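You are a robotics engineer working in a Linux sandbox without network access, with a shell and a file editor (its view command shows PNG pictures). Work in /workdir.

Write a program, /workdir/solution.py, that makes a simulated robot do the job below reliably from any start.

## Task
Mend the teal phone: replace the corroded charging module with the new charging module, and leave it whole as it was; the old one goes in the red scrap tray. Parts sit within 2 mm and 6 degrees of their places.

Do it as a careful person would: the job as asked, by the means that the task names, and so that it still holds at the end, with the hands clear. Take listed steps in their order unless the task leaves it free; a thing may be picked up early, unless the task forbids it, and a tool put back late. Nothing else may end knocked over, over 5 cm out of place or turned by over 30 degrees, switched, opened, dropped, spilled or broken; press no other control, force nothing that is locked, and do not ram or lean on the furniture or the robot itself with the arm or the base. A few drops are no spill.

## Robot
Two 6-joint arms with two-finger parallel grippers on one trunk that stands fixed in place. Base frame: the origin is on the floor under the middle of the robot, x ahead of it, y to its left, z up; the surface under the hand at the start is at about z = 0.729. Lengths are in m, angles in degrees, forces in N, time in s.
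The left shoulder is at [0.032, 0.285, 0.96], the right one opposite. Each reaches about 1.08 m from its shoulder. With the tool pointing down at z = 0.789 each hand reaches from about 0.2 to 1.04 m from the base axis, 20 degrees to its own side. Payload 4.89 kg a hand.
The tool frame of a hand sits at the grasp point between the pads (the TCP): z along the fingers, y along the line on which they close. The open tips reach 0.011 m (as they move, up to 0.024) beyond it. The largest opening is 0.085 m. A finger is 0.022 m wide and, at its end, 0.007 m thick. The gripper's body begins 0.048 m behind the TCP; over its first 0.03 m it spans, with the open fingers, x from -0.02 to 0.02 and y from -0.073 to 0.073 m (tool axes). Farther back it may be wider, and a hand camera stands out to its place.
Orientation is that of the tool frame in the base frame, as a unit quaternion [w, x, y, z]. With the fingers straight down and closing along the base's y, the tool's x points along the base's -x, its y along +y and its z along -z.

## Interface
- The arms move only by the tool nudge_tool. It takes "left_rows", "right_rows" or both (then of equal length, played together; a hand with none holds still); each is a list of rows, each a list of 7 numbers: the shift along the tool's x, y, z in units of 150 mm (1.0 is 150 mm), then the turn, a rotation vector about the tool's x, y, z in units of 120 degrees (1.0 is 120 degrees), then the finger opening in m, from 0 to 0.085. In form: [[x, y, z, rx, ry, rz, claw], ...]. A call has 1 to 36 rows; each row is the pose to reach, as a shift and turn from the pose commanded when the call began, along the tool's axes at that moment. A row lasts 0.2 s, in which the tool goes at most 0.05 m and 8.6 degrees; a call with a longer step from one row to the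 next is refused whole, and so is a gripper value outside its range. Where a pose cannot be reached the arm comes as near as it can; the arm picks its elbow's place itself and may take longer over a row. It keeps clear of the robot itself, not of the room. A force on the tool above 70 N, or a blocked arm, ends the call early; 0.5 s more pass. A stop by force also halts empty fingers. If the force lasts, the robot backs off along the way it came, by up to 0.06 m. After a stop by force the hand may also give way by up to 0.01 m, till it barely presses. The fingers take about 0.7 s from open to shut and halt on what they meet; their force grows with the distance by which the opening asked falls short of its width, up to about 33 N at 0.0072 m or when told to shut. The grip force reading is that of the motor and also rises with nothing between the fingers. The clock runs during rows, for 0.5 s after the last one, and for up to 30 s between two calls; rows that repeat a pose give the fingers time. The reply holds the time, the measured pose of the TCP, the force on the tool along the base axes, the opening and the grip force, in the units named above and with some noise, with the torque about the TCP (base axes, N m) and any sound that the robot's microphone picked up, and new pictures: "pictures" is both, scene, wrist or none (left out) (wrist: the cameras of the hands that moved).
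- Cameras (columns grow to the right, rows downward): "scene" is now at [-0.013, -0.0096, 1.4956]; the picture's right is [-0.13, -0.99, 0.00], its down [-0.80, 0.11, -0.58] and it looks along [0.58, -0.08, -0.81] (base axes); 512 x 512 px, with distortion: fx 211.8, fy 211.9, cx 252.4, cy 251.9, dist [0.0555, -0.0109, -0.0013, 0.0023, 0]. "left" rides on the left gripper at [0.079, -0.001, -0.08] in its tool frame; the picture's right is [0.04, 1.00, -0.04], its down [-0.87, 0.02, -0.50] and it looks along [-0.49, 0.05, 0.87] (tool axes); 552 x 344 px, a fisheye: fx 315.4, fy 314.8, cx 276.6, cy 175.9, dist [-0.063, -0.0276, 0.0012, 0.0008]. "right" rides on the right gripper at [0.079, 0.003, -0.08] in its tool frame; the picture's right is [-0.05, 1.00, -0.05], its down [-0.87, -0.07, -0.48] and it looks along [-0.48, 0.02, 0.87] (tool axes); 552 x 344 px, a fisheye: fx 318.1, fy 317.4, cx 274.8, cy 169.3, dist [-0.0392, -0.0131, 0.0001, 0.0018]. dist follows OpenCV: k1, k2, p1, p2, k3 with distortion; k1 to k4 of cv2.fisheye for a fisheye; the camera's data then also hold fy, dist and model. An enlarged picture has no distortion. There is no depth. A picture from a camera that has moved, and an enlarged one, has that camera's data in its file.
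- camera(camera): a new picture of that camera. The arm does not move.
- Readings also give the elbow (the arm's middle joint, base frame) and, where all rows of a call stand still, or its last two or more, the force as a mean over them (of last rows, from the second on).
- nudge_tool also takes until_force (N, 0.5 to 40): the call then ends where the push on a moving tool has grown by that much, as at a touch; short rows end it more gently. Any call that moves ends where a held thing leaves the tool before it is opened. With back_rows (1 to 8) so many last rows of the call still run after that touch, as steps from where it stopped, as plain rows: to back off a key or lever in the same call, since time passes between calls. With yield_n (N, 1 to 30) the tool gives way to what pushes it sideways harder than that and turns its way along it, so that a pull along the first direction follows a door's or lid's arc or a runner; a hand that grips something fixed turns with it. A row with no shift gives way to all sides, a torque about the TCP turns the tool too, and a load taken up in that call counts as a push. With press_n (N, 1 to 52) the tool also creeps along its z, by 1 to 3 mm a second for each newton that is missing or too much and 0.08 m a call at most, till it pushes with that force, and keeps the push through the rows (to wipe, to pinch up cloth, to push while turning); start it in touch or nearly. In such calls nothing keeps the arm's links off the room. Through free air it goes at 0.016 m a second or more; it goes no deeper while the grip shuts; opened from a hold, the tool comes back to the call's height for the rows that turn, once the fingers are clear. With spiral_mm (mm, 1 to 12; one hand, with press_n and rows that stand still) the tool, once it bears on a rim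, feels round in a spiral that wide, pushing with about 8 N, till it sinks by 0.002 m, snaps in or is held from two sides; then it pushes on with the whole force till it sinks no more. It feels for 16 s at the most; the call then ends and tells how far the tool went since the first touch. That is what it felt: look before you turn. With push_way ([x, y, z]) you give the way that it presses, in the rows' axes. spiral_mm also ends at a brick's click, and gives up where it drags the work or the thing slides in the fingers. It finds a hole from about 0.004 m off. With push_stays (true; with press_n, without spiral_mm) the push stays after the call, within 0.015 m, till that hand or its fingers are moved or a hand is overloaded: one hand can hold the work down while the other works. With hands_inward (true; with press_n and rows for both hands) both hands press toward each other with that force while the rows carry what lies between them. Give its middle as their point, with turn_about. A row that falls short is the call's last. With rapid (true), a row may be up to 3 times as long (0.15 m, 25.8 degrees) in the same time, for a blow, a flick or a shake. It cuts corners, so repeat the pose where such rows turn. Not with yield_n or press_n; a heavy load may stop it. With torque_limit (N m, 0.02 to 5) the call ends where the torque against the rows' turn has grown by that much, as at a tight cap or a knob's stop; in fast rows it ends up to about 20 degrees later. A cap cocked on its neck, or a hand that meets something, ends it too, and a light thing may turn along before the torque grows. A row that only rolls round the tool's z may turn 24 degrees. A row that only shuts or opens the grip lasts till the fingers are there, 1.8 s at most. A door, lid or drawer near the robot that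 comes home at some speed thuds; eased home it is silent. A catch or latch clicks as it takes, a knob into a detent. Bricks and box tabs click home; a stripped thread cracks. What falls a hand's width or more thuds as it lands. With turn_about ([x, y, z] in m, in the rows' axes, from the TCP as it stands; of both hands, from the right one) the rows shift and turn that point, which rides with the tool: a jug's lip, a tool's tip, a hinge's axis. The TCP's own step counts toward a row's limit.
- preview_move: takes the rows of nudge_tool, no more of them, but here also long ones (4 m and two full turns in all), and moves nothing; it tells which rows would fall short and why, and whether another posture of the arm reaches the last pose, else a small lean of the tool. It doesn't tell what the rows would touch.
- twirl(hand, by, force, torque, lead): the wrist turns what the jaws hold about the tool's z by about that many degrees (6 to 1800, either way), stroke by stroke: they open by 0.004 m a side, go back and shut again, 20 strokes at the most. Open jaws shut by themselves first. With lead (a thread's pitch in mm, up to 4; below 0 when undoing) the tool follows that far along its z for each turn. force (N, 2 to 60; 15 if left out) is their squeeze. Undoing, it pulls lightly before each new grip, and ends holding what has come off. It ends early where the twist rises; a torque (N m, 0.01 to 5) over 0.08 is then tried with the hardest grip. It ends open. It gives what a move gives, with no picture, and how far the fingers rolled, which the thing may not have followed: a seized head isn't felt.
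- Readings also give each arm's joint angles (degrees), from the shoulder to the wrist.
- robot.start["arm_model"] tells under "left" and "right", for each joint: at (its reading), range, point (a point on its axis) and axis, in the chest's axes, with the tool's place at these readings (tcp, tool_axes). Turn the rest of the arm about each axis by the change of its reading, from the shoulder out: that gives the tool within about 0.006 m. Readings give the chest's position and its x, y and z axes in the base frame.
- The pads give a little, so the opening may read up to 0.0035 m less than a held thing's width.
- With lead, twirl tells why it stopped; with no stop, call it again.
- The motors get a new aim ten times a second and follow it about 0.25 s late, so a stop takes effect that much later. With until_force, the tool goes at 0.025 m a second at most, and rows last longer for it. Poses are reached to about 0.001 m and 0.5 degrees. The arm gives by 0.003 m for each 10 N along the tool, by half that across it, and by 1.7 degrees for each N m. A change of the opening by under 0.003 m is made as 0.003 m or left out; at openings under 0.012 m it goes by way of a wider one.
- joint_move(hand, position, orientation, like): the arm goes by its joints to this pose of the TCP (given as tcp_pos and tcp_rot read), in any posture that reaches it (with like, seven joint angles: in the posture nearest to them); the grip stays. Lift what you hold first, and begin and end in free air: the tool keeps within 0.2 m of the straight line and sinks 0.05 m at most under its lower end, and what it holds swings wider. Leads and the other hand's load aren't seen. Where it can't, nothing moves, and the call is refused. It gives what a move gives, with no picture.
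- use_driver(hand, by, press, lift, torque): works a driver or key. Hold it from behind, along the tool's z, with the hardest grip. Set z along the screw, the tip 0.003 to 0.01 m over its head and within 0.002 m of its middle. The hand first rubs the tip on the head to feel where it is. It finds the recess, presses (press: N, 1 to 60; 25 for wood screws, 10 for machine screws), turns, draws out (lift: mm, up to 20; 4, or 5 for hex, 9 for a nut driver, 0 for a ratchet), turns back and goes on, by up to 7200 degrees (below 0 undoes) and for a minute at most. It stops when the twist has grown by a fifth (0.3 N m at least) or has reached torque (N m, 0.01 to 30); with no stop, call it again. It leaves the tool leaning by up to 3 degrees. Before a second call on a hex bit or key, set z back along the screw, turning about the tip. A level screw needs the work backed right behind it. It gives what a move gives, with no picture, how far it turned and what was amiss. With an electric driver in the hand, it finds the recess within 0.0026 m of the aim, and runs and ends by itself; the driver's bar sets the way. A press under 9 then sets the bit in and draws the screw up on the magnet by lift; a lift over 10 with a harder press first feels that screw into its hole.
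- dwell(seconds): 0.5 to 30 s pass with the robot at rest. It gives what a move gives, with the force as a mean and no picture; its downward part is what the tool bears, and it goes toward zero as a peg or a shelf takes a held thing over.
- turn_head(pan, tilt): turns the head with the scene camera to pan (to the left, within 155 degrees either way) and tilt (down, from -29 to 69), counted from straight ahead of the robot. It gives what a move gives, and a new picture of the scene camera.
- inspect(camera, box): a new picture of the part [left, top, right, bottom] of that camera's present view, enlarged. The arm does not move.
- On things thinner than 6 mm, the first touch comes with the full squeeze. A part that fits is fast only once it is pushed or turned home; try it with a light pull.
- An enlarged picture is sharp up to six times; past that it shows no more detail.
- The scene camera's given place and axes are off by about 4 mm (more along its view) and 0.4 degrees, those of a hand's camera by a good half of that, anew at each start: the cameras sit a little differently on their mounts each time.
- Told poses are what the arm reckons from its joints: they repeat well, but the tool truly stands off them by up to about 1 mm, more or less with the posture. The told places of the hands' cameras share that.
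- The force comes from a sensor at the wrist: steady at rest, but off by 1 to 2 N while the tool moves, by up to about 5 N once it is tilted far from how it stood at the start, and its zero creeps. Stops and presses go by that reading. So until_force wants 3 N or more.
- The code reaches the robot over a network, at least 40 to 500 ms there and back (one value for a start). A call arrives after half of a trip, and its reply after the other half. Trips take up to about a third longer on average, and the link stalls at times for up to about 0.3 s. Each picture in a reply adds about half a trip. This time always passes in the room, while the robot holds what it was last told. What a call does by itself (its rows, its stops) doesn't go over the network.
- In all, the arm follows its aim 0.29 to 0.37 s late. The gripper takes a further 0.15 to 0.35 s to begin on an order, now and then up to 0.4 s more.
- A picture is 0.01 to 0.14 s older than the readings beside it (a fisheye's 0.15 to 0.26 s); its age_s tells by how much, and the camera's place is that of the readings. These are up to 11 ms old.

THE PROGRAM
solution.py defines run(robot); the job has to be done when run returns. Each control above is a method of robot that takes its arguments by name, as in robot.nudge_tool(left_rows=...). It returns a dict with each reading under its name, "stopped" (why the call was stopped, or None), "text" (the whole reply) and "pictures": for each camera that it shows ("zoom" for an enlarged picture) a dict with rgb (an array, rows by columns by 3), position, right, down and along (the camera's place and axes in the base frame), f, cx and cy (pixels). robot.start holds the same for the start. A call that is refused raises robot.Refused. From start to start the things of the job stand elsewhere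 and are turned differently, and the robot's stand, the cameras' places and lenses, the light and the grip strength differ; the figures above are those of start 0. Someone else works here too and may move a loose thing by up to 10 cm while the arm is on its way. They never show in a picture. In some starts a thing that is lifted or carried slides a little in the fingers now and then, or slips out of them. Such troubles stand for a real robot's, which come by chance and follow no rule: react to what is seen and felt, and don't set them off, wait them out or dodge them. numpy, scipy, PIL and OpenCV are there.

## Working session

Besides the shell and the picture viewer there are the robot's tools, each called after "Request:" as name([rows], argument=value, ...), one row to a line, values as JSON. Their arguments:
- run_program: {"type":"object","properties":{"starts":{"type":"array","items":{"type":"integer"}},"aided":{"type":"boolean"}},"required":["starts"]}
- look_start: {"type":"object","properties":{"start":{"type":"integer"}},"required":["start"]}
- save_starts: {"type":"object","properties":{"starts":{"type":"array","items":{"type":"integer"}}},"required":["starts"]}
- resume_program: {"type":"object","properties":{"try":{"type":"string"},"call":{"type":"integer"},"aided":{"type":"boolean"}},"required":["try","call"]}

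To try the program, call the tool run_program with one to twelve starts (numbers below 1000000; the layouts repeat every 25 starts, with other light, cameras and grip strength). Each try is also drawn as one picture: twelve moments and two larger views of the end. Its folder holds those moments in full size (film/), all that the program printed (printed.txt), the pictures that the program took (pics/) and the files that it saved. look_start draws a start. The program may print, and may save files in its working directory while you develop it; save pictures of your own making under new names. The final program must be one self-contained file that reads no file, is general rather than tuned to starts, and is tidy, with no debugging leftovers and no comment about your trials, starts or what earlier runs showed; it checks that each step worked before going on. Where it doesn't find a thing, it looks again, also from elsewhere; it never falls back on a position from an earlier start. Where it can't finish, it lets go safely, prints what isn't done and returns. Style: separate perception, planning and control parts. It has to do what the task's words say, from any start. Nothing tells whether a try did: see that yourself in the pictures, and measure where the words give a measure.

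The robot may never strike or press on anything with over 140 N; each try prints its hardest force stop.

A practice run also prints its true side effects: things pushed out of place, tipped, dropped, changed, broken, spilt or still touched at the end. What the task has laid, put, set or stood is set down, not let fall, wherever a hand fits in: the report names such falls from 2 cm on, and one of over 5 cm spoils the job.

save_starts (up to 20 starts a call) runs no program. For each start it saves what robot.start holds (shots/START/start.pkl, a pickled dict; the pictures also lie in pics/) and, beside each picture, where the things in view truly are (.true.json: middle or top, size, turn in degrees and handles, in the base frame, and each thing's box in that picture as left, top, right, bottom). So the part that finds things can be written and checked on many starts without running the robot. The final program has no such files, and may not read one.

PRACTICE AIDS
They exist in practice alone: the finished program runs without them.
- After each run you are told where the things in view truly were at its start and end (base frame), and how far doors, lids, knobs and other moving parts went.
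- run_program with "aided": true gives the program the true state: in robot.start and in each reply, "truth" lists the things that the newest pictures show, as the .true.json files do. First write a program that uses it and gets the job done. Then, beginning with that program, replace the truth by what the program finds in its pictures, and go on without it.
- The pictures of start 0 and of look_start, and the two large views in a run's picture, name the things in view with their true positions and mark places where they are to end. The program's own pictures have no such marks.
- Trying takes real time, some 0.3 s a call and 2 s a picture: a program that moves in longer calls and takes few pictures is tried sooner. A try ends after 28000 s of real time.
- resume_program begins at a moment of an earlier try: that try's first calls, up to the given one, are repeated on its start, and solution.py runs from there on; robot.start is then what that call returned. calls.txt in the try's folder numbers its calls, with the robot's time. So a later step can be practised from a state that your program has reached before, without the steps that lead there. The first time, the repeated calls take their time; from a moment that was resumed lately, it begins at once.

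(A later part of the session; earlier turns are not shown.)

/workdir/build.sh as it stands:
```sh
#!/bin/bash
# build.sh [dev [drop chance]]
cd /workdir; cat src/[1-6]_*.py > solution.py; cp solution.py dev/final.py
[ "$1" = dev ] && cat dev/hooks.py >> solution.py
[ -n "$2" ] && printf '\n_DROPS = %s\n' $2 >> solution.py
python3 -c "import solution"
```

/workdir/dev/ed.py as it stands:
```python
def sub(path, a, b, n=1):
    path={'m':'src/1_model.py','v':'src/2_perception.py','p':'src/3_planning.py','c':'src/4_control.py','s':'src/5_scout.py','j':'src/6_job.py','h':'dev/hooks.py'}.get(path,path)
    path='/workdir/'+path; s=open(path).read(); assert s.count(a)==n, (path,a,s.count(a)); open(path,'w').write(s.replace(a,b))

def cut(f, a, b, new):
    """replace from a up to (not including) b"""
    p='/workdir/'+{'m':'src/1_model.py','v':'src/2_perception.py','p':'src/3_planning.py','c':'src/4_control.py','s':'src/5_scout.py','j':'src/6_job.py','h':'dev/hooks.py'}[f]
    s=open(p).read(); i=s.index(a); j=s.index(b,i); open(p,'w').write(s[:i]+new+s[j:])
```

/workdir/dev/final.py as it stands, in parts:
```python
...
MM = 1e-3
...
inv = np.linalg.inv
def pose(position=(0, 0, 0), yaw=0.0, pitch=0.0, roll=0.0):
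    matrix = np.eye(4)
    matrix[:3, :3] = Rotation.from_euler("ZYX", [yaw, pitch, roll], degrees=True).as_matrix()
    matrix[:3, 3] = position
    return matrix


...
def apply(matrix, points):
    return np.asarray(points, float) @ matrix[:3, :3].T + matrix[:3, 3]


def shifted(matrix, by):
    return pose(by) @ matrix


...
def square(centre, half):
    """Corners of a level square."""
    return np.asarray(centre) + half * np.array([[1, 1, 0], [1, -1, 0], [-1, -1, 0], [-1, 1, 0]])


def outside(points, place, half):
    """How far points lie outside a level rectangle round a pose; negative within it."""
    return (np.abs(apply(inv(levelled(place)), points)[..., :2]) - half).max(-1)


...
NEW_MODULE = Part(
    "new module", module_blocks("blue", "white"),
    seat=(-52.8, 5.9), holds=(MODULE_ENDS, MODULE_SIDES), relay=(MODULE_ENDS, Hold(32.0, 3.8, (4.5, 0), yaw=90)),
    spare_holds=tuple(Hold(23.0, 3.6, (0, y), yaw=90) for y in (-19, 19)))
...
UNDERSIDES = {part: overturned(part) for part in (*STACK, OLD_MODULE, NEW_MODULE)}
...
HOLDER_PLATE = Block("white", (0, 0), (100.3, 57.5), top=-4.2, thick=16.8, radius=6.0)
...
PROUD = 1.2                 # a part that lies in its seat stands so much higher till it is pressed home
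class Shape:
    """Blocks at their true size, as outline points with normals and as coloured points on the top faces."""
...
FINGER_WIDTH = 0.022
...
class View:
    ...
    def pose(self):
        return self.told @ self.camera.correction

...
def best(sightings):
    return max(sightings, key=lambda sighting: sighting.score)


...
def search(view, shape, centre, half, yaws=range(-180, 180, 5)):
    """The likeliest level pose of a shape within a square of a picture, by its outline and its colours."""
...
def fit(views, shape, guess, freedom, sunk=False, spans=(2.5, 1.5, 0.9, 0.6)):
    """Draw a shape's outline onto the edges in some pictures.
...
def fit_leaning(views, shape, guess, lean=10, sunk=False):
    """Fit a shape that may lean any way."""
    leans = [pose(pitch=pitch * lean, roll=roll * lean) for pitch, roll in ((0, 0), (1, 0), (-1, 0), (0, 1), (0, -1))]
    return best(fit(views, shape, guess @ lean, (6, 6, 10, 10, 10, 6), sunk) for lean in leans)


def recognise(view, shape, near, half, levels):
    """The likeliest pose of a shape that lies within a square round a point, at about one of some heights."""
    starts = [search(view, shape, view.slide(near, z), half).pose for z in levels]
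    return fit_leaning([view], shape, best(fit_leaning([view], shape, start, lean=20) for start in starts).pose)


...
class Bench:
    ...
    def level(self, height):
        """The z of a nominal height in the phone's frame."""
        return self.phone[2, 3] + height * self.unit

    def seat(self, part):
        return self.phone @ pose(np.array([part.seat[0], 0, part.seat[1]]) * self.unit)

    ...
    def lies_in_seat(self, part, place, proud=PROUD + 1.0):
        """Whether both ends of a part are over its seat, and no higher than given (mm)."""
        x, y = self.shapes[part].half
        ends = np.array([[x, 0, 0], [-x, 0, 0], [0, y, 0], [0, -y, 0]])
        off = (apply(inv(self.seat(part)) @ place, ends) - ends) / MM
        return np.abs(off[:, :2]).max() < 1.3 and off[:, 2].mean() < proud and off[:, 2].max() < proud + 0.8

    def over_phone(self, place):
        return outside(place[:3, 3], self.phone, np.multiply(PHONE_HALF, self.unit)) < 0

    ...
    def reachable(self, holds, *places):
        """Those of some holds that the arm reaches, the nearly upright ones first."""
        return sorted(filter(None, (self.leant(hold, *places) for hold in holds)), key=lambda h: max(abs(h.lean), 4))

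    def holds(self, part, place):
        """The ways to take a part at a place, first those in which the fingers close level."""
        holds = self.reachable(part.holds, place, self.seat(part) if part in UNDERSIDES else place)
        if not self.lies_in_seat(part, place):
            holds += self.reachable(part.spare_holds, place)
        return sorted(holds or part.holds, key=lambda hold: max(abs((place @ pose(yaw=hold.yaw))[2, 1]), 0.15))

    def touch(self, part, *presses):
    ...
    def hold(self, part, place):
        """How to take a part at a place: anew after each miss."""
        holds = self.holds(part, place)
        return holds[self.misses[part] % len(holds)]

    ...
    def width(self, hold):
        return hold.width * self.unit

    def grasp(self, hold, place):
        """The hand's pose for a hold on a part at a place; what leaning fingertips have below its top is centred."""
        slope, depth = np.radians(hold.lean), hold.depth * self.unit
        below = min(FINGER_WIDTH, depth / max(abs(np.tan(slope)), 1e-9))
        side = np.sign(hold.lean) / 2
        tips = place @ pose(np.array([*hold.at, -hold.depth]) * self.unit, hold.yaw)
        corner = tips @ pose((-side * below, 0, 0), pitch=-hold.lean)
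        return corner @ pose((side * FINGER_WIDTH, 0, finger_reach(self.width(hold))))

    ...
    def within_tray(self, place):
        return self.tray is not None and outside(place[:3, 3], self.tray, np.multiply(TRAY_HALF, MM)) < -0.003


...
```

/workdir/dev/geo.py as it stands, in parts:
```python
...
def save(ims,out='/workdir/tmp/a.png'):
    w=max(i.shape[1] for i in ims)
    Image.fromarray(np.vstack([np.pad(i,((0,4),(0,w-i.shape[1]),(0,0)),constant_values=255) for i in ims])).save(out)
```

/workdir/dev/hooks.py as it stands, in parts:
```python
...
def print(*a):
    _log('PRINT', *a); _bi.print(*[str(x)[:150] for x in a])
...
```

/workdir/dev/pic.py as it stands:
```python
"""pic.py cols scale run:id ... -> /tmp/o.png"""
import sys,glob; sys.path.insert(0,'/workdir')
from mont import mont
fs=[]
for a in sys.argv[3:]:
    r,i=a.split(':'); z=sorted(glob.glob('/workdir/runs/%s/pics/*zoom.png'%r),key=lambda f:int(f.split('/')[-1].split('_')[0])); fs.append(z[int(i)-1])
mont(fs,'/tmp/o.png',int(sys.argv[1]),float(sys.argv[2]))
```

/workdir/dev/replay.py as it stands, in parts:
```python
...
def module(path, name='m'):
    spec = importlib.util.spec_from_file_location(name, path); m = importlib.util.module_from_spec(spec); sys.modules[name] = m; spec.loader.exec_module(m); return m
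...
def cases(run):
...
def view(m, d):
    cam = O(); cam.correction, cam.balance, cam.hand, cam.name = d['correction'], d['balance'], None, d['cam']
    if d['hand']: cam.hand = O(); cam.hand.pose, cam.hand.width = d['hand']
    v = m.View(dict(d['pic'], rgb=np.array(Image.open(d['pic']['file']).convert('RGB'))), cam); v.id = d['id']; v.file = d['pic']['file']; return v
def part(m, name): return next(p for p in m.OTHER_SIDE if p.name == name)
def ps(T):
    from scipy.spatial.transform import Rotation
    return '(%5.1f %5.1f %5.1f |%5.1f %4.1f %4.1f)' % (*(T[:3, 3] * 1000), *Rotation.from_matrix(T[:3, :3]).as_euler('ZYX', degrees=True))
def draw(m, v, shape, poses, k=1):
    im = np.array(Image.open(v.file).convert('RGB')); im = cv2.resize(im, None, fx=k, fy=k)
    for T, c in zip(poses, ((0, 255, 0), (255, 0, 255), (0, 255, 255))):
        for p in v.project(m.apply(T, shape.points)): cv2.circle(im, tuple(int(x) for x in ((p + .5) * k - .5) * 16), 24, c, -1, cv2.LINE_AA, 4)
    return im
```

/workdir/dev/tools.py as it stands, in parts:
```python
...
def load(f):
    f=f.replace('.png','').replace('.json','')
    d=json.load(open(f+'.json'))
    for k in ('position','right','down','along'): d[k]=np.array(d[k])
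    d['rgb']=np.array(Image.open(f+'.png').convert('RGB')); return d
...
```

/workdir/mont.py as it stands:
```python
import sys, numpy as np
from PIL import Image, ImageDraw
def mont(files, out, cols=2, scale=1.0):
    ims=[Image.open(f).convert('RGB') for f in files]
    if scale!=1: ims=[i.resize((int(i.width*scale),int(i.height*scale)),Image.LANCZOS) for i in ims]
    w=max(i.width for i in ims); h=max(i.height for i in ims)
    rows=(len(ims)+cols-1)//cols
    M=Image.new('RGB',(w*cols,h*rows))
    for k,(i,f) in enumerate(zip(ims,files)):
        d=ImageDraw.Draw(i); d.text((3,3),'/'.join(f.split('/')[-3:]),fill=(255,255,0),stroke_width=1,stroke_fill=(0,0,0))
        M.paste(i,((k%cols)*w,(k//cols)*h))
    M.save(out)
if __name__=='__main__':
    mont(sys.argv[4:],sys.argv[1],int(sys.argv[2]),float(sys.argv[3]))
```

View /tmp/o.png

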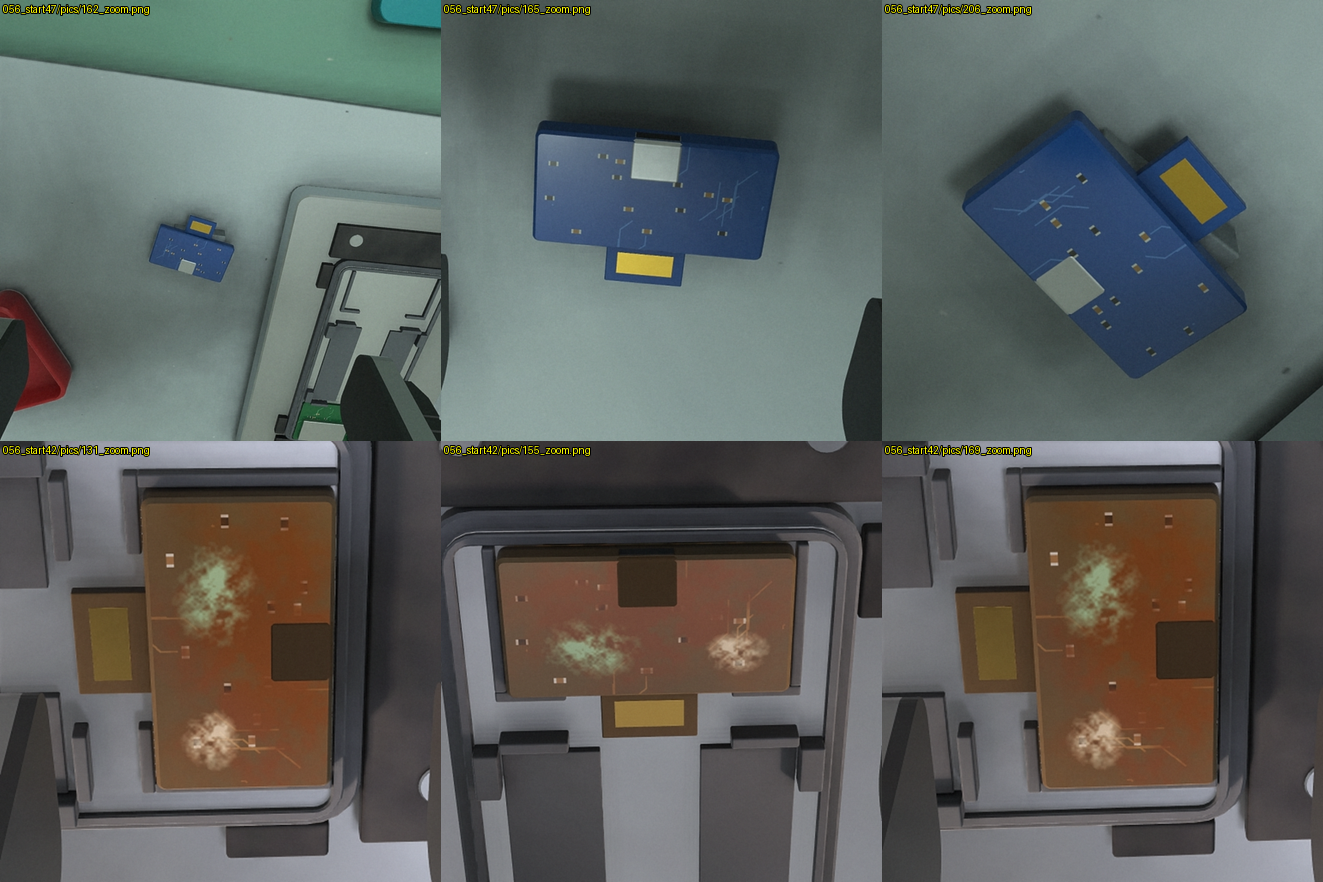

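```bash
cd /workdir && cat dev/replay.py | head -50; cat dev/seeks.py | head -40; grep -n "lies_in_seat" src/*.py | cut -c1-170
```

```text
"""Offline replay of a recorded run: cases(run) -> list of fit/search inputs usable with the current source."""
import pickle, glob, sys, os, importlib.util, numpy as np, cv2, tempfile
from PIL import Image
np.set_printoptions(precision=2, suppress=True, linewidth=220)
def module(path, name='m'):
    spec = importlib.util.spec_from_file_location(name, path); m = importlib.util.module_from_spec(spec); sys.modules[name] = m; spec.loader.exec_module(m); return m
class End(BaseException): pass
class Fake:
    class Refused(Exception): pass
    def __init__(s, run):
        st, s.calls = pickle.load(open(run + '/calls.pkl', 'rb')); s.i = 0
        s.zooms = sorted(glob.glob(run + '/pics/*_zoom.png'), key=lambda f: int(os.path.basename(f).split('_')[0])); s.z = 0
        s.start = s.fill(st)
    def fill(s, r):
        r = dict(r); r['pictures'] = {k: dict(v) for k, v in r['pictures'].items()}
        for k, p in r['pictures'].items():
            if k == 'zoom':
                p['file'] = s.zooms[s.z]; p['rgb'] = np.array(Image.open(s.zooms[s.z]).convert('RGB')); s.z += 1
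            else: p['rgb'] = np.zeros(p['rgb'], np.uint8)
        return r
    def __getattr__(s, n):
        def f(**k):
            if s.i >= len(s.calls): raise End()
            m, _, r = s.calls[s.i]; s.i += 1
            assert m == n, (m, n, s.i)
            if isinstance(r, str): raise s.Refused(r)
            return s.fill(r)
        return f
def cases(run):
    run = os.path.abspath(run); cache = run + '/cases.pkl'
    if os.path.exists(cache): return pickle.load(open(cache, 'rb'))
    m = module(run + '/solution.py', 'old'); out = []; m._DROPS = 0
    init = m.View.__init__
    def vinit(v, picture, camera, *a, **k):
        init(v, picture, camera, *a, **k); v.pic = {k: x for k, x in picture.items() if k != 'rgb'}
        v.handstate = (camera.hand.pose, camera.hand.width) if camera.hand else None
    m.View.__init__ = vinit
    vd = lambda v: dict(pic=v.pic, hand=v.handstate, correction=v.camera.correction.copy(), balance=v.camera.balance.copy(), id=v.id, cam=v.camera.name)
    def rec(name):
        old = getattr(m, name)
        def new(views, *a, **k):
            r = old(views, *a, **k); b = m._S['rep'].bench
            p = m._name(a[0]) if isinstance(a[0], m.Shape) else None
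            t = m._S['truth'].get(m._TN[p.name]) if p else None
            fr = sys._getframe(1); callers = []
            while fr is not None: callers.append(fr.f_code.co_name); fr = fr.f_back
            out.append(dict(kind=name, run=os.path.basename(run), call=m._S['call'], views=[vd(v) for v in (views if isinstance(views, list) else [views])], part=p.name if p else None,
                            args=[x for x in a if not isinstance(x, m.Shape)], kw=k, scale=b.scale if b else None, phone=b.phone if b else None, callers=[c for c in callers if c not in ('new', '<genexpr>', '<listcomp>')][:4],
                            truth=t[0] if t else None, fresh=bool(t) and t[1] == m._S['call'], alltruth={k: v[0] for k, v in m._S['truth'].items()},
                            pose=getattr(r, 'pose', None), score=getattr(r, 'score', None)))
import os; os.environ['OMP_NUM_THREADS']=os.environ['OPENBLAS_NUM_THREADS']='1'
import sys,time; sys.path.insert(0,'/workdir/dev')
from replay import *
from multiprocessing import Pool
m=module('/workdir/dev/final.py')
def err(sh,T,t):
    mid=m.apply(T,[(sh.points[:,0].max()+sh.points[:,0].min())/2,0,-sh.height/2]); return '%5.1fmm t%2.0f'%(np.linalg.norm(mid-t['centre'])*1000,m.tilt_of(T))
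def lean(vs,sh,g,a=20,sunk=False):
    return m.best(m.fit(vs,sh,g@m.pose(pitch=p,roll=r),(6,6,10,10,10,6),sunk) for p,r in ((0,0),(a,0),(-a,0),(0,a),(0,-a)))
def one(a):
    S,two=a; c=S[0]; v=view(m,c['views'][0]); p=part(m,c['part']); sh=m.Shape(p.blocks,c['scale']); us=m.Shape(m.UNDERSIDES[p].blocks,c['scale']); t=(two or c)['truth']
    st=[m.search(v,sh,*s['args']).pose for s in S]
    a=m.best(m.fit([v],sh,s,(6,6,10,10,10,6)) for s in st); t0=time.time(); b=m.best(lean([v],sh,s) for s in st); b2=lean([v],sh,b.pose,10); t0=time.time()-t0
    u=m.best(lean([v],us,m.search(v,us,*s['args']).pose) for s in S)
    return '%s %3d %-8s tilt %3d | plain %.2f %s | lean %.2f %s | again %.2f %s | under %.2f %s | two %s'%(c['run'][1:3]+c['run'][-2:],v.id,c['part'][:8],t['tilt'],a.score,err(sh,a.pose,t),b.score,err(sh,b.pose,t),b2.score,err(sh,b2.pose,t),u.score,err(us,u.pose,t),'%.2f %s'%(two['score'],err(sh,two['pose'],t)) if two else '-')
jobs=[]
for r in sys.argv[1:]:
    W={}; cs=cases(r)
    for c in cs:
        if c['kind']=='search' and 'recognise' in c['callers']: W.setdefault(c['views'][0]['id'],[]).append(c)
    n={}
    for i,S in W.items():
        t=S[0]['truth']
        if t and t['tilt']>90:
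            n[0]=n.get(0,0)+1
            if n[0]>6: continue
        if t and not (S[0]['part']=='new module' and t['tilt']==0): jobs.append((S,next((c for c in cs if c['kind']=='fit' and len(c['views'])==2 and c['views'][0]['id']==i),None)))
with Pool(os.cpu_count()) as P:
    for l in P.imap(one,jobs): print(l,flush=True)
src/3_planning.py:76:        self.places[part] = self.seat(part) if part in self.fitted and self.lies_in_seat(part, place) else place
src/3_planning.py:82:    def lies_in_seat(self, part, place, proud=PROUD + 1.0):
src/3_planning.py:112:        if not self.lies_in_seat(part, place):
src/5_scout.py:165:                       sunk=self.bench.lies_in_seat(part, place) or self.bench.within_tray(place))
src/5_scout.py:180:        place = fit_leaning([wide, close], shape, rough.pose, sunk=bench.lies_in_seat(part, rough.pose)).pose
src/6_job.py:295:        if not bench.lies_in_seat(part, self.find(part)):
src/6_job.py:309:            if not bench.lies_in_seat(part, self.find(part)):
```

```bash
cd /workdir && python3 - <<'E'
import glob,re,collections,numpy as np
np.set_printoptions(precision=1,suppress=True,linewidth=200)
D=collections.defaultdict(list); F=collections.defaultdict(list)
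for r in sorted(glob.glob('runs/0[345][0-9]_*/log.txt')):
    if int(r[5:8])<35: continue
    L=open(r).read().splitlines()
    for i,l in enumerate(L):
        if '-press_home' in l and ' fit ' in L[i-1]:
            n=l.split('-press_home ')[1]; v=[float(x) for x in re.search(r'seat \(([^)]*)\)',L[i-1]).group(1).replace('|','').split()]
            p=[float(x.split()[-1]) for x in L[i:i+25] if ' proud ' in x][:1]
            if p: D[n].append(v+p)
    seen=set()
    for l in L:
        m=re.search(r'fit (.*) \[\d+\] score (\S+) seat \(([^)]*)\)',l)
        if m and m.group(1) not in seen and m.group(1)!='new module' and not m.group(1).startswith('over'):
            seen.add(m.group(1)); v=[float(x) for x in m.group(3).replace('|','').split()]
            if max(map(abs,v[:3]))<6: F[m.group(1)].append(v+[float(m.group(2))*10])
for T in (D,F):
  for n,v in T.items():
    v=np.array(v); print(n,len(v),'\n mean',v.mean(0),'sd',v.std(0),'\n min',v.min(0),'max',v.max(0))
  print()
E
```

```text
new module 67 
 mean [-0.1  0.   1.5  0.   0.3 -0.   1.3] sd [0.4 0.3 0.4 0.2 0.2 0.1 0.2] 
 min [-1.  -0.6  0.4 -0.3 -0.2 -0.3  1. ] max [0.8 1.  2.2 0.8 0.7 0.2 1.7]
link strip 66 
 mean [-0.   0.1  1.2  0.   0.   0.1  1.1] sd [0.3 0.3 0.4 0.5 0.4 0.3 0.3] 
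 min [-0.8 -0.6 -0.3 -1.1 -0.8 -0.7 -0.1] max [0.8 0.8 2.2 1.6 1.6 0.7 1.5]
speaker box 65 
 mean [ 0.4  0.   0.8 -0.1 -0.4  0.   1.2] sd [0.2 0.3 0.3 0.3 0.3 0.2 0.2] 
 min [-0.4 -0.6 -0.2 -0.8 -2.  -0.6  0.9] max [ 0.8  0.6  1.3  0.4 -0.1  0.4  1.6]
battery 65 
 mean [ 0.1  0.   1.3 -0.   0.   0.   1.3] sd [0.3 0.2 0.2 0.2 0.1 0.1 0.1] 
 min [-0.6 -0.5  0.8 -0.4 -0.3 -0.4  1. ] max [0.5 0.6 1.7 0.4 0.3 0.2 1.6]
back cover 65 
 mean [ 0.1  0.   1.1  0.  -0.  -0.   1.1] sd [0.3 0.3 0.2 0.2 0.2 0.1 0.1] 
 min [-0.6 -0.5  0.4 -0.3 -0.4 -0.4  0.7] max [0.7 0.5 1.4 0.3 0.4 0.2 1.4]

back cover 79 
 mean [-0.  -0.  -0.1 -0.  -0.1 -0.   9.7] sd [0.2 0.2 0.2 0.  0.2 0.1 0.2] 
 min [-0.4 -0.5 -0.6 -0.2 -0.4 -0.4  9.1] max [0.4 0.6 0.3 0.1 0.4 0.3 9.9]
battery 79 
 mean [-0.2  0.1  0.1 -0.   0.   0.   9.3] sd [0.3 0.2 0.2 0.  0.1 0.1 0.1] 
 min [-1.3 -0.4 -0.5 -0.1 -0.3 -0.3  9. ] max [0.7 0.9 0.6 0.1 0.3 0.2 9.5]
speaker box 77 
 mean [ 0.2  0.1 -0.4 -0.  -0.4  0.   9.8] sd [0.3 0.2 0.3 0.1 0.2 0.2 0.2] 
 min [-1.1 -0.4 -1.3 -0.6 -1.2 -0.6  8.9] max [ 1.   1.   0.1  0.1 -0.1  0.3  9.9]
link strip 78 
 mean [-0.1  0.  -0.2  0.  -0.2 -0.   9.1] sd [0.3 0.2 0.3 0.1 0.4 0.2 0.6] 
 min [-1.3 -0.5 -0.8 -0.3 -1.  -0.5  7.4] max [0.8 1.  0.3 0.9 1.4 0.4 9.9]
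corroded module 77 
 mean [-0.2 -0.2  0.4  0.   0.1 -0.6  9.4] sd [0.3 0.4 0.4 0.1 0.2 0.4 0.4] 
 min [-1.4 -1.1 -1.4 -0.6 -0.6 -1.3  8.3] max [0.4 1.4 1.1 0.4 0.6 1.1 9.8]
```

```bash
cd /workdir && sed -n 50,80p dev/replay.py | cut -c1-200; cat > dev/close.py <<'E'
import os; os.environ['OMP_NUM_THREADS']=os.environ['OPENBLAS_NUM_THREADS']='1'
import sys; sys.path.insert(0,'/workdir/dev')
from replay import *
from multiprocessing import Pool
m=module('/workdir/dev/final.py')
def one(r):
    cs=[c for c in cases(r) if c['kind']=='fit']; out=[]; seen=set()
    for c in cs:
        if len(c['views'])!=2 or c['views'][1]['id'] in seen: continue
        i=c['views'][1]['id']; seen.add(i)
        w,v=(view(m,x) for x in c['views']); p=next(p for p in m.OTHER_SIDE if p.name==c['part']); sh=m.Shape(p.blocks,c['scale']); rough=c['args'][0]
        fin=[d for d in cs if len(d['views'])==1 and d['views'][0]['id']==i]; old=max(fin,key=lambda d:d['score']); sunks={d['args'][2] for d in fin}
        j=max((d for d in cs if len(d['views'])==2 and d['views'][1]['id']==i),key=lambda d:d['score'])
        a=m.best(m.fit([v],sh,rough,(2,2,1.5,3,3,3),s) for s in sunks)
        b0=m.fit([v],sh,rough,(5,5,2,3,3,3),spans=(5,3,1.5,0.9))
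        b=m.best(m.fit([v],sh,b0.pose,(2,2,1.5,3,3,3),s) for s in sunks)
        d=lambda T:(T[:3,3]-old['pose'][:3,3])*1000
        out.append('%s %3d %-14s joint %.2f old %.2f | rough %.2f %s | wide %.2f %s'%(r[6:8]+r[14:],i,p.name[:14],j['score'],old['score'],a.score,d(a.pose).round(1),b.score,d(b.pose).round(1)))
    return out
with Pool(2) as P:
    for ls in P.imap(one,sys.argv[1:]):
        for l in ls: print(l,flush=True)
E
time python3 dev/close.py runs/056_* runs/051_* > /tmp/close.txt 2>&1; cat /tmp/close.txt | tr -s ' '
```

```text
                            pose=getattr(r, 'pose', None), score=getattr(r, 'score', None)))
            return r
        setattr(m, name, new)
    for n in ('fit', 'search', 'find_tray', 'find_screw', 'find_free_mat'):
        if hasattr(m, n): rec(n)
    cwd = os.getcwd(); os.chdir(tempfile.mkdtemp()); so = sys.stdout; sys.stdout = open(os.devnull, 'w')
    try: m._run(m._Robot(Fake(run)))
    except End: pass
    finally: os.chdir(cwd); sys.stdout = so
    pickle.dump(out, open(cache, 'wb')); return out
class O: pass
def view(m, d):
    cam = O(); cam.correction, cam.balance, cam.hand, cam.name = d['correction'], d['balance'], None, d['cam']
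    if d['hand']: cam.hand = O(); cam.hand.pose, cam.hand.width = d['hand']
    v = m.View(dict(d['pic'], rgb=np.array(Image.open(d['pic']['file']).convert('RGB'))), cam); v.id = d['id']; v.file = d['pic']['file']; return v
def part(m, name): return next(p for p in m.OTHER_SIDE if p.name == name)
def ps(T):
    from scipy.spatial.transform import Rotation
    return '(%5.1f %5.1f %5.1f |%5.1f %4.1f %4.1f)' % (*(T[:3, 3] * 1000), *Rotation.from_matrix(T[:3, :3]).as_euler('ZYX', degrees=True))
def draw(m, v, shape, poses, k=1):
    im = np.array(Image.open(v.file).convert('RGB')); im = cv2.resize(im, None, fx=k, fy=k)
    for T, c in zip(poses, ((0, 255, 0), (255, 0, 255), (0, 255, 255))):
        for p in v.project(m.apply(T, shape.points)): cv2.circle(im, tuple(int(x) for x in ((p + .5) * k - .5) * 16), 24, c, -1, cv2.LINE_AA, 4)
    return im
5616 32 new module joint 0.72 old 0.92 | rough 0.93 [ 0.1 0. -0.2] | wide 0.93 [ 0.1 0. -0.2]
5616 36 new module joint 0.69 old 0.97 | rough 0.97 [ 0. -0. 0.1] | wide 0.97 [ 0. -0.1 0.2]
5640 27 corroded modul joint 0.93 old 0.84 | rough 0.84 [ 0. 0.1 -0.1] | wide 0.84 [-0. -0.1 0.3]
5640 33 new module joint 0.93 old 0.95 | rough 0.95 [ 0. -0. -0.] | wide 0.95 [ 0. -0. -0.1]
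5640 37 new module joint 0.80 old 0.96 | rough 0.96 [ 0.1 -0. -0.1] | wide 0.96 [ 0. -0. -0.1]
5641 31 new module joint 0.94 old 0.95 | rough 0.95 [-0.1 -0. 0.1] | wide 0.95 [-0. -0. 0.1]
5641 54 battery joint 0.94 old 0.95 | rough 0.95 [ 0. -0. 0.] | wide 0.95 [-0. 0. -0.]
5642 35 new module joint 0.97 old 0.95 | rough 0.95 [-0. 0. 0.] | wide 0.95 [-0. 0. 0.]
5643 31 new module joint 0.92 old 0.90 | rough 0.90 [-0. 0. -0.] | wide 0.90 [ 0. -0. 0.]
5644 31 new module joint 0.97 old 0.98 | rough 0.98 [ 0.1 -0. -0.1] | wide 0.98 [ 0. -0. -0.]
5645 31 new module joint 0.96 old 0.95 | rough 0.95 [-0. -0. 0.1] | wide 0.95 [ 0. 0. -0.]
5645 41 speaker box joint 0.92 old 0.99 | rough 0.99 [-0. 0. 0.1] | wide 0.99 [-0. 0. 0.]
5646 31 new module joint 0.96 old 0.95 | rough 0.96 [-0. 0. 0.1] | wide 0.95 [-0. 0. 0.]
5647 32 new module joint 0.46 old 0.23 | rough 0.16 [ 2.4 -0.8 4. ] | wide 0.32 [ 4.3 -0.4 1.3]
5647 41 new module joint 0.36 old 0.35 | rough 0.34 [-0. -0. 0.1] | wide 0.34 [ 0. 0. -0.]
5647 43 new module joint 0.21 old 0.11 | rough 0.09 [-1.5 4.9 -2.3] | wide 0.11 [-1. 0.1 -2.3]
5647 45 new module joint 0.36 old 0.37 | rough 0.35 [-6.1 0.1 8.7] | wide 0.36 [-4.2 0.1 6. ]
5647 50 new module joint 0.90 old 0.97 | rough 0.97 [-0. -0. 0.1] | wide 0.97 [-0. -0. 0.1]
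5648 25 corroded modul joint 0.80 old 0.88 | rough 0.61 [ 1.8 -0.8 0.7] | wide 0.88 [-0. 0. 0.]
5648 35 new module joint 0.96 old 0.94 | rough 0.94 [-0. 0. 0.] | wide 0.94 [-0. 0. 0.]
5649 31 new module joint 0.98 old 0.95 | rough 0.95 [-0. -0. 0.] | wide 0.95 [-0. -0. 0.]
5666 31 new module joint 0.91 old 0.97 | rough 0.97 [-0. -0. 0.] | wide 0.97 [ 0. 0. -0.]
5666 35 new module joint 0.89 old 0.93 | rough 0.93 [-0. 0. -0.1] | wide 0.93 [ 0. -0. 0.]
5666 46 link strip joint 0.63 old 0.55 | rough 0.62 [-0. -0.3 -0.4] | wide 0.72 [-0.1 -0.3 1.7]
5666 49 link strip joint 0.76 old 0.87 | rough 0.71 [ 1.6 0.3 -3.6] | wide 0.87 [ 0. -0. -0.5]
5666 53 link strip joint 0.77 old 0.84 | rough 0.82 [-0.1 -0. 0.2] | wide 0.87 [ 0.1 0. -0.5]
51112 31 new module joint 0.94 old 0.94 | rough 0.94 [-0. -0. 0.] | wide 0.94 [-0. -0. 0.]
51114 31 new module joint 0.96 old 0.93 | rough 0.93 [ 0. -0. -0.] | wide 0.93 [-0. -0. 0.]
51136 31 new module joint 0.98 old 0.94 | rough 0.94 [ 0. -0. -0.1] | wide 0.94 [ 0. -0. -0.1]
51137 14 back cover joint 0.90 old 0.98 | rough 0.97 [ 0. 0. -0.] | wide 0.97 [ 0. -0. -0.]
51137 28 link strip joint 0.80 old 0.86 | rough 0.85 [-0. 0. 0.4] | wide 0.86 [-0. 0. 0.1]
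51137 40 new module joint 0.96 old 0.95 | rough 0.95 [-0. -0. 0.1] | wide 0.95 [-0. -0. 0.]
51137 44 new module joint 0.84 old 0.98 | rough 0.98 [ 0. 0. -0.] | wide 0.98 [-0. -0. 0.]
51139 33 new module joint 0.82 old 0.95 | rough 0.95 [ 0. -0. -0.1] | wide 0.95 [ 0. -0. -0.]
51139 37 new module joint 0.94 old 0.95 | rough 0.95 [-0.1 0. 0.1] | wide 0.95 [-0.1 0. 0.1]
51154 31 new module joint 0.96 old 0.95 | rough 0.95 [ 0. -0. -0.] | wide 0.95 [-0. 0. 0.]
51154 45 battery joint 0.89 old 0.93 | rough 0.93 [-0. -0. 0.] | wide 0.93 [-0. -0. 0.]
51156 31 new module joint 0.97 old 0.94 | rough 0.94 [ 0. -0. -0.1] | wide 0.94 [ 0. -0. -0.]
51157 25 corroded modul joint 0.79 old 0.91 | rough 0.91 [ 0. -0.1 -0. ] | wide 0.91 [ 0. 0. -0.1]
51157 38 new module joint 0.96 old 0.95 | rough 0.95 [ 0. 0. -0.] | wide 0.95 [ 0. 0. -0.1]
51157 54 battery joint 0.92 old 0.90 | rough 0.90 [-0. 0. 0.] | wide 0.90 [-0. 0. 0.]
51158 31 new module joint 0.72 old 0.95 | rough 0.95 [-0. 0. 0.] | wide 0.95 [ 0. 0. -0.]
51158 51 back cover joint 0.80 old 0.97 | rough 0.98 [ 0. 0. -0.] | wide 0.98 [ 0. 0. -0.]
51213 27 corroded modul joint 0.89 old 0.97 | rough 0.94 [ 0.6 1.3 -4.6] | wide 0.97 [ 0.2 0.5 -2.1]
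51213 33 new module joint 0.96 old 0.95 | rough 0.94 [-0. 0. 0.] | wide 0.95 [-0. -0. 0.]
real	1m29.962s
user	2m49.989s
sys	0m2.333s
```

```bash
cd /workdir && cat > /tmp/t.py <<'E'
import sys; sys.path.insert(0,'/workdir/dev')
from replay import *
m=module('/workdir/dev/final.py')
cs=[c for c in cases('runs/056_start47') if c['kind']=='fit']
c=next(c for c in cs if len(c['views'])==2 and c['views'][1]['id']==32)
w,v=(view(m,x) for x in c['views']); sh=m.Shape(m.NEW_MODULE.blocks,c['scale']); rough=c['args'][0]
P=m.inv(c['phone'])
print('rough',ps(P@rough))
r=m.recognise(v,sh,rough[:3,3],0.02,[rough[2,3]]); print(r.score,ps(P@r.pose))
print('later',[ps(P@d['pose']) for d in cs if len(d['views'])==1 and d['views'][0]['id']==50])
Image.fromarray(np.hstack([draw(m,w,sh,[rough,r.pose]),draw(m,v,sh,[rough,r.pose])])).save('/tmp/o.png')
st,calls=pickle.load(open('runs/056_start47/calls.pkl','rb'))
for i in (132,133,134): print(calls[i][2]['text'][:900]); print()
E
python3 /tmp/t.py; grep "survey\|touch_off" runs/056_start47/log.txt | tail -2
```

```text
rough (-58.9 -101.8  -1.0 |167.2 -4.5  1.1)
0.9270013386481222 (-55.3 -101.1  -7.5 |167.8  0.0 -0.1)
later ['(-55.7 -101.0  -7.4 |167.9  0.3 -0.3)']
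1.62 times; it has an f, cx and cy of its own

time: 259.7
left_tcp_pos: [0.4399, 0.3102, 1.2]
left_tcp_rot: [0.0, 0.0, 1.0, 0.0]
left_wrist_force: [0.1, -0.8, 0.0]
left_mean force: [-0.01, -0.77, -0.22]
left_ft_torque: [0.11, 0.03, 0.01]
left_gripper_width: 0.085
left_grasp_force: 0.1
left_joint angles: [-3.7, -15.4, 0.0, 94.8, 79.3, 90.0, -3.7]
left_elbow: [-0.0519, 0.4058, 1.3701]
right_tcp_pos: [0.6068, -0.0319, 0.8096]
right_tcp_rot: [0.0, 0.999, -0.045, 0.0]
right_wrist_force: [-0.3, 0.4, 0.6]
right_mean force: [-0.13, 0.24, 0.48]
right_ft_torque: [-0.05, -0.05, 0.02]
right_gripper_width: 0.0566
right_grasp_force: 0.2
right_joint angles: [23.8, 36.7, 0.0, 92.7, 129.4, 90.0, -150.9]
right_elbow: [0.2902, -0.3111, 1.301]
right joints allow a turn about the tool's z of: [320.0, -20.0]
chest position: [-0.0002, -0.0001, 0.9601]
chest axes: [[1.0, 0.0, 0.0], [0.0, 1.0, 0.0], [0.0, 0.0, 1.0]]
head pan, tilt: [0.0, 46.7]

3.31 times; it has an f, cx and cy of its own

 17  33.1   survey 12 (649.3 76.3 771.2 | 7.6 0.0 0.0) scale 0.9565 cam (-1.7 -1.4 -0.7 | 0.2 0.2 -0.4) miss 0.027
 21  43.0   touch_off -5.48 None
```

View /tmp/o.png

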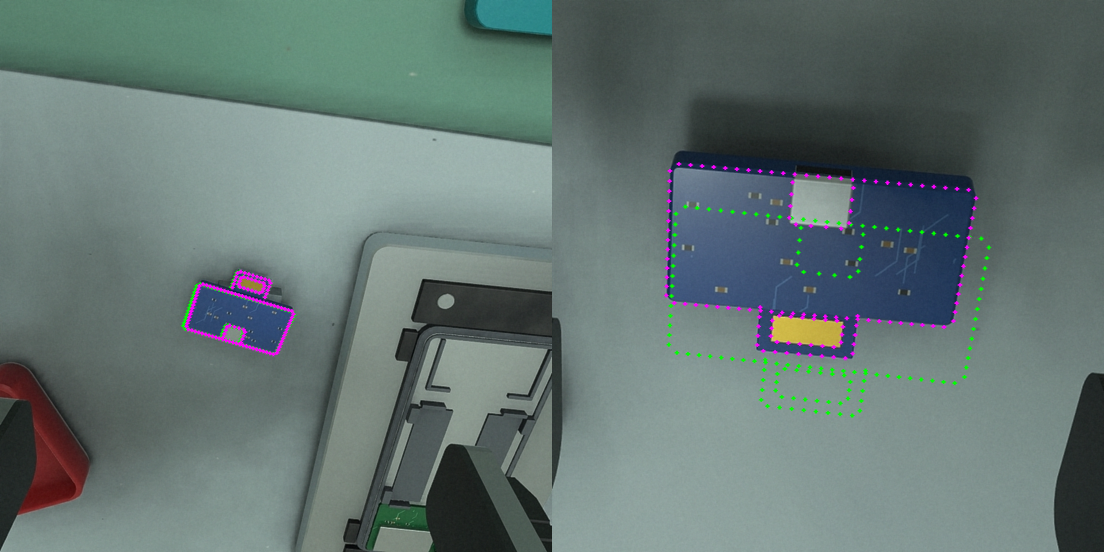

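```bash
cd /workdir && PYTHONPATH=dev python3 - <<'E'
from ed import sub
sub('p','''    def lies_in_seat(self, part, place, proud=PROUD + 1.0):
        """Whether both ends of a part are over its seat, and no higher than given (mm)."""
        x, y = self.shapes[part].half
        ends = np.array([[x, 0, 0], [-x, 0, 0], [0, y, 0], [0, -y, 0]])
        off = (apply(inv(self.seat(part)) @ place, ends) - ends) / MM
        return np.abs(off[:, :2]).max() < 1.3 and off[:, 2].mean() < proud and off[:, 2].max() < proud + 0.8
''','''    def lies_in_seat(self, part, place):
        """Whether all sides of a part are in its seat; of one that is known to be fitted, a rough match will do."""
        x, y = self.shapes[part].half
        ends = np.array([[x, 0, 0], [-x, 0, 0], [0, y, 0], [0, -y, 0]])
        off = (apply(inv(self.seat(part)) @ place, ends) - ends) / MM - (0, 0, PROUD)
        slack = 3.0 if part in self.fitted else 1.5
        return max(np.abs(off[:, :2]).max(), off[:, 2].mean(), off[:, 2].max() - 0.6) < slack
''')
sub('p','''    def holds(self, part, place):
        """The ways to take a part at a place, first those in which the fingers close level."""
        holds = self.reachable(part.holds, place, self.seat(part) if part in UNDERSIDES else place)
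        if not self.lies_in_seat(part, place):
            holds += self.reachable(part.spare_holds, place)
        return sorted(holds or part.holds, key=lambda hold: max(abs((place @ pose(yaw=hold.yaw))[2, 1]), 0.15))
''','''    def meets_holder(self, hold, place):
        """Whether the back of a finger would meet the rim of the holder, for a part that lies beside that."""
        back = self.width(hold) / 2 + (hold.play / 2 + 12) * MM
        corners = apply(self.tips(hold, place), square((0, 0, 0), (FINGER_WIDTH / 2, back, 0)))
        within = outside(corners, self.phone, np.multiply(HOLDER_PLATE.half, self.unit)) < 0
        return (within & (corners[:, 2] < self.level(HOLDER_PLATE.top - 3))).any()

    def drawbacks(self, hold, place):
        """What speaks against a hold, the worst first. One that goes down to a floor tips a part that is propped up."""
        slope = abs((place @ pose(yaw=hold.yaw))[2, 1])
        may_tip = hold.tight and not (self.over_phone(place) or self.within_tray(place))
        return self.meets_holder(hold, place), max(slope, 0.15), may_tip

    def holds(self, part, place):
        """The ways to take a part at a place, the best first."""
        holds = self.reachable(part.holds, place, self.seat(part) if part in UNDERSIDES else place)
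        if not self.lies_in_seat(part, place):
            holds += self.reachable(part.spare_holds, place)
        return sorted(holds or part.holds, key=lambda hold: self.drawbacks(hold, place))
''')
sub('p','''    def grasp(self, hold, place):
''','''    def tips(self, hold, place):
        """Where the fingertips go for a hold on a part at a place."""
        return place @ pose(np.array([*hold.at, -hold.depth]) * self.unit, hold.yaw)

    def grasp(self, hold, place):
''')
sub('p','''        tips = place @ pose(np.array([*hold.at, -hold.depth]) * self.unit, hold.yaw)
        corner = tips @ pose(''','''        corner = self.tips(hold, place) @ pose(''')
sub('s','''        place = fit_leaning([wide, close], shape, rough.pose, sunk=bench.lies_in_seat(part, rough.pose)).pose
''','''        sight = rough.pose[:3, 3] - wide.eye                # one picture leaves the distance in doubt
        place = best(fit_leaning([wide, close], shape, shifted(rough.pose, doubt * sight),
                                 sunk=bench.lies_in_seat(part, rough.pose)) for doubt in (0, -0.03, 0.03)).pose
''')
E
./build.sh && cat > dev/close.py <<'E'
import os; os.environ['OMP_NUM_THREADS']=os.environ['OPENBLAS_NUM_THREADS']='1'
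import sys; sys.path.insert(0,'/workdir/dev')
from replay import *
from multiprocessing import Pool
m=module('/workdir/dev/final.py')
def one(r):
    try: cs=[c for c in cases(r) if c['kind']=='fit']
    except AssertionError: return [r+' no replay']
    out=[]; seen=set()
    for c in cs:
        if len(c['views'])!=2 or c['views'][1]['id'] in seen: continue
        i=c['views'][1]['id']; seen.add(i)
        w,v=(view(m,x) for x in c['views']); p=next(p for p in m.OTHER_SIDE if p.name==c['part']); sh=m.Shape(p.blocks,c['scale']); rough=c['args'][0]
        fin=[d for d in cs if len(d['views'])==1 and d['views'][0]['id']==i]
        if not fin or len(fin[0]['args'])<3: continue
        old=max(fin,key=lambda d:d['score']); sunks={d['args'][2] for d in fin}
        s=rough[:3,3]-w.eye
        J=[m.fit_leaning([w,v],sh,m.shifted(rough,k*s),sunk=c['args'][2]) for k in (0,-.03,.03)]
        a,b=(m.best(m.fit([v],sh,j.pose,(2,2,1.5,3,3,3),s) for s in sunks) for j in (J[0],m.best(J)))
        d=(b.pose[:3,3]-a.pose[:3,3])*1000
        flag='*' if (max(a.score,b.score)>.55 and (abs(a.score-b.score)>.03 or np.abs(d).max()>.5)) else ' '
        out.append('%s %s %3d %-14s joint %s old %.2f new %.2f %s depth %.3f'%(flag,r[6:8]+'_'+r[14:],i,p.name[:14].replace(' ','_'),' '.join('%.2f'%j.score for j in J),a.score,b.score,d.round(1),(b.pose[:3,3]-rough[:3,3])@s/(s@s) if b.score>.72 else 0))
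    return out
with Pool(2) as P:
    for ls in P.imap(one,sys.argv[1:]):
        for l in ls: print(l,flush=True)
E
time python3 dev/close.py runs/056_* runs/051_* runs/052_* runs/034_* > /tmp/close.txt 2>&1; wc -l /tmp/close.txt; grep "^\*\|replay\|Error" /tmp/close.txt | tr -s ' '; awk '{print $NF}' /tmp/close.txt | sort -n | (head -8; echo ...; tail -8) | tr '\n' ' '
```

```text
306 /tmp/close.txt
* 56_47 32 new_module joint 0.46 0.39 0.96 old 0.23 new 0.93 [ 5.7 -0.4 -1.2] depth 0.034
* 56_66 46 link_strip joint 0.63 0.75 0.57 old 0.55 new 0.86 [ 0.4 -0.1 4.3] depth -0.031
* 52_161 35 link_strip joint 0.69 0.58 0.73 old 0.94 new 0.95 [ 0.4 -0.1 -1.1] depth 0.046
* 52_161 86 battery joint 0.45 0.79 0.46 old 0.34 new 0.93 [-11.1 -0.8 20.4] depth -0.094
* 52_161 97 battery joint 0.32 0.34 0.31 old 0.54 new 0.61 [-1.7 1.1 4.8] depth 0.000
* 52_161 99 battery joint 0.46 0.58 0.47 old 0.57 new 0.64 [-6.5 -0.2 10.6] depth 0.000
* 52_186 35 link_strip joint 0.51 0.44 0.57 old 0.65 new 0.66 [ 0.9 -0.6 -0.5] depth 0.000
* 52_186 39 link_strip joint 0.61 0.62 0.64 old 0.64 new 0.66 [ 0.2 1. -0.6] depth 0.000
* 52_238 36 link_strip joint 0.61 0.63 0.63 old 0.61 new 0.66 [-2.1 -0. -0. ] depth 0.000
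* 34_76 24 link_strip joint 0.44 0.45 0.81 old 0.35 new 0.95 [ 6.8 0.4 -9.2] depth 0.035
* 34_76 57 link_strip joint 0.64 0.65 0.66 old 0.69 new 0.68 [ 0.3 0.2 -0.6] depth 0.000
* 34_77 75 back_cover joint 0.27 0.25 0.37 old 0.21 new 0.95 [ 5.8 3.1 -8.8] depth 0.066
* 34_78 17 battery joint 0.38 0.46 0.37 old 0.25 new 0.94 [-14.8 -5.2 16.2] depth -0.079
* 34_79 23 speaker_box joint 0.80 0.83 0.79 old 0.83 new 0.86 [-1.3 -0.3 0.3] depth 0.002
* 34_81 17 battery joint 0.27 0.25 0.28 old 0.18 new 0.56 [ 3.3 -1.2 -5.8] depth 0.000
* 34_81 20 battery joint 0.29 0.28 0.35 old 0.18 new 0.90 [ 5.1 -1.6 -8.3] depth 0.041
* 34_83 19 speaker_box joint 0.56 0.44 0.58 old 0.61 new 0.61 [ 1.8 1.6 -4.3] depth 0.000
* 34_83 22 speaker_box joint 0.41 0.50 0.54 old 0.65 new 0.63 [ 3.4 -0.8 -6.9] depth 0.000
* 34_83 133 new_module joint 0.57 0.56 0.90 old 0.60 new 0.91 [ 0.4 0.8 -2.7] depth 0.018
* 34_83 135 overturned_new joint 0.54 0.54 0.55 old 0.61 new 0.57 [-0. -0.1 0.2] depth 0.000
* 34_84 37 corroded_modul joint 0.53 0.48 0.87 old 0.59 new 0.81 [-1.3 0.4 -0.3] depth 0.032
* 34_84 40 corroded_modul joint 0.54 0.48 0.86 old 0.57 new 0.84 [-1.4 0.5 -0.2] depth 0.033
* 34_84 42 overturned_cor joint 0.72 0.75 0.51 old 0.81 new 0.84 [ 0.5 -0.3 -0.6] depth -0.051
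-0.094 -0.079 -0.051 -0.035 -0.031 -0.027 -0.013 -0.012 ... 
real	5m50.538s
user	9m34.644s
sys	0m5.415s
```

```bash
cd /workdir && python3 - <<'E'
s=open('dev/close.py').read()
s=s.replace("""        a,b=(m.best(m.fit([v],sh,j.pose,(2,2,1.5,3,3,3),s) for s in sunks) for j in (J[0],m.best(J)))
""","""        st=m.best(m.fit([w,v],sh,m.shifted(rough,k*s),(3,3,3,10,10,6)) for k in np.linspace(-.1,.1,11)).pose
        J=[m.best(J),m.fit_leaning([w,v],sh,st,sunk=c['args'][2])]
        a,b=(m.best(m.fit([v],sh,j.pose,(2,2,1.5,3,3,3),s) for s in sunks) for j in J)
""")
open('dev/close2.py','w').write(s)
E
time python3 dev/close2.py runs/056_* runs/051_* runs/052_* runs/034_* > /tmp/close2.txt 2>&1; wc -l /tmp/close2.txt; grep "^\*\|replay\|Error" /tmp/close2.txt | tr -s ' '
```

```text
306 /tmp/close2.txt
* 52_161 97 battery joint 0.34 0.88 old 0.61 new 0.94 [-10.3 5. 18.7] depth -0.151
* 52_162 62 speaker_box joint 0.47 0.48 old 0.64 new 0.62 [ 5.4 0.7 -10.4] depth 0.000
* 52_186 39 link_strip joint 0.64 0.64 old 0.66 new 0.58 [ 1.5 -0.6 1.1] depth 0.000
* 52_238 36 link_strip joint 0.63 0.61 old 0.66 new 0.57 [2. 0.6 0. ] depth 0.000
* 34_76 45 new_module joint 0.78 0.74 old 0.81 new 0.98 [ 0.7 -1.4 0.3] depth -0.004
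* 34_76 54 link_strip joint 0.62 0.63 old 0.67 new 0.69 [ 0.3 0.6 -0.3] depth 0.000
* 34_76 67 speaker_box joint 0.55 0.57 old 0.62 new 0.61 [ 3.7 0.4 -6.8] depth 0.000
* 34_77 77 overturned_bac joint 0.43 0.68 old 0.00 new 0.84 [-16.5 -1.7 13.7] depth -0.082
* 34_79 23 speaker_box joint 0.83 0.80 old 0.86 new 0.82 [ 1.3 0.3 -0.3] depth 0.005
* 34_80 38 new_module joint 0.83 0.82 old 0.93 new 0.94 [-0.1 0.2 0.5] depth -0.003
* 34_81 17 battery joint 0.28 0.32 old 0.56 new 0.17 [-21.1 -4.2 29.9] depth 0.000
* 34_83 22 speaker_box joint 0.54 0.57 old 0.63 new 0.60 [-0.4 2.5 -0.3] depth 0.000
* 34_83 68 new_module joint 0.41 0.55 old 0.36 new 0.94 [ 0.7 -1.9 -0.7] depth 0.006
* 34_83 135 overturned_new joint 0.55 0.56 old 0.57 new 0.61 [-0.1 -0.1 0.4] depth 0.000
* 34_84 42 overturned_cor joint 0.75 0.82 old 0.84 new 0.81 [ 1.1 -0.3 -0.6] depth -0.047
real	2m7.523s
user	3m44.329s
sys	0m0.917s
```

```bash
cd /workdir && PYTHONPATH=dev python3 - <<'E'
from ed import sub
sub('s','''        sight = rough.pose[:3, 3] - wide.eye                # one picture leaves the distance in doubt
        place = best(fit_leaning([wide, close], shape, shifted(rough.pose, doubt * sight),
                                 sunk=bench.lies_in_seat(part, rough.pose)) for doubt in (0, -0.03, 0.03)).pose
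''','''        place = triangulate(wide, close, shape, rough.pose, sunk=bench.lies_in_seat(part, rough.pose)).pose
''')
sub('v','''def find_screw(view, near, half):''','''def triangulate(first, second, shape, guess, sunk):
    """Fit a shape to two pictures, from a pose that suits the first but may lie nearer or farther along its view."""
    sight = guess[:3, 3] - first.eye
    start = best(fit([first, second], shape, shifted(guess, share * sight), (3, 3, 3, 10, 10, 6))
                 for share in np.linspace(-0.1, 0.1, 11))
    return fit_leaning([first, second], shape, start.pose, sunk=sunk)


def find_screw(view, near, half):''')
E
./build.sh dev; python3 dev/pic.py 4 0.7 034_start77:76 034_start77:77 052_start161:97 034_start83:68; grep "34_77  *\(7[3-9]\|8[0-5]\)" /tmp/close2.txt | tr -s ' '
```

```text
 34_77 75 back_cover joint 0.37 0.95 old 0.95 new 0.97 [0. 0.1 0. ] depth 0.066
* 34_77 77 overturned_bac joint 0.43 0.68 old 0.00 new 0.84 [-16.5 -1.7 13.7] depth -0.082
 34_77 83 back_cover joint 0.95 0.95 old 0.95 new 0.95 [ 0. -0. -0.] depth 0.005
```

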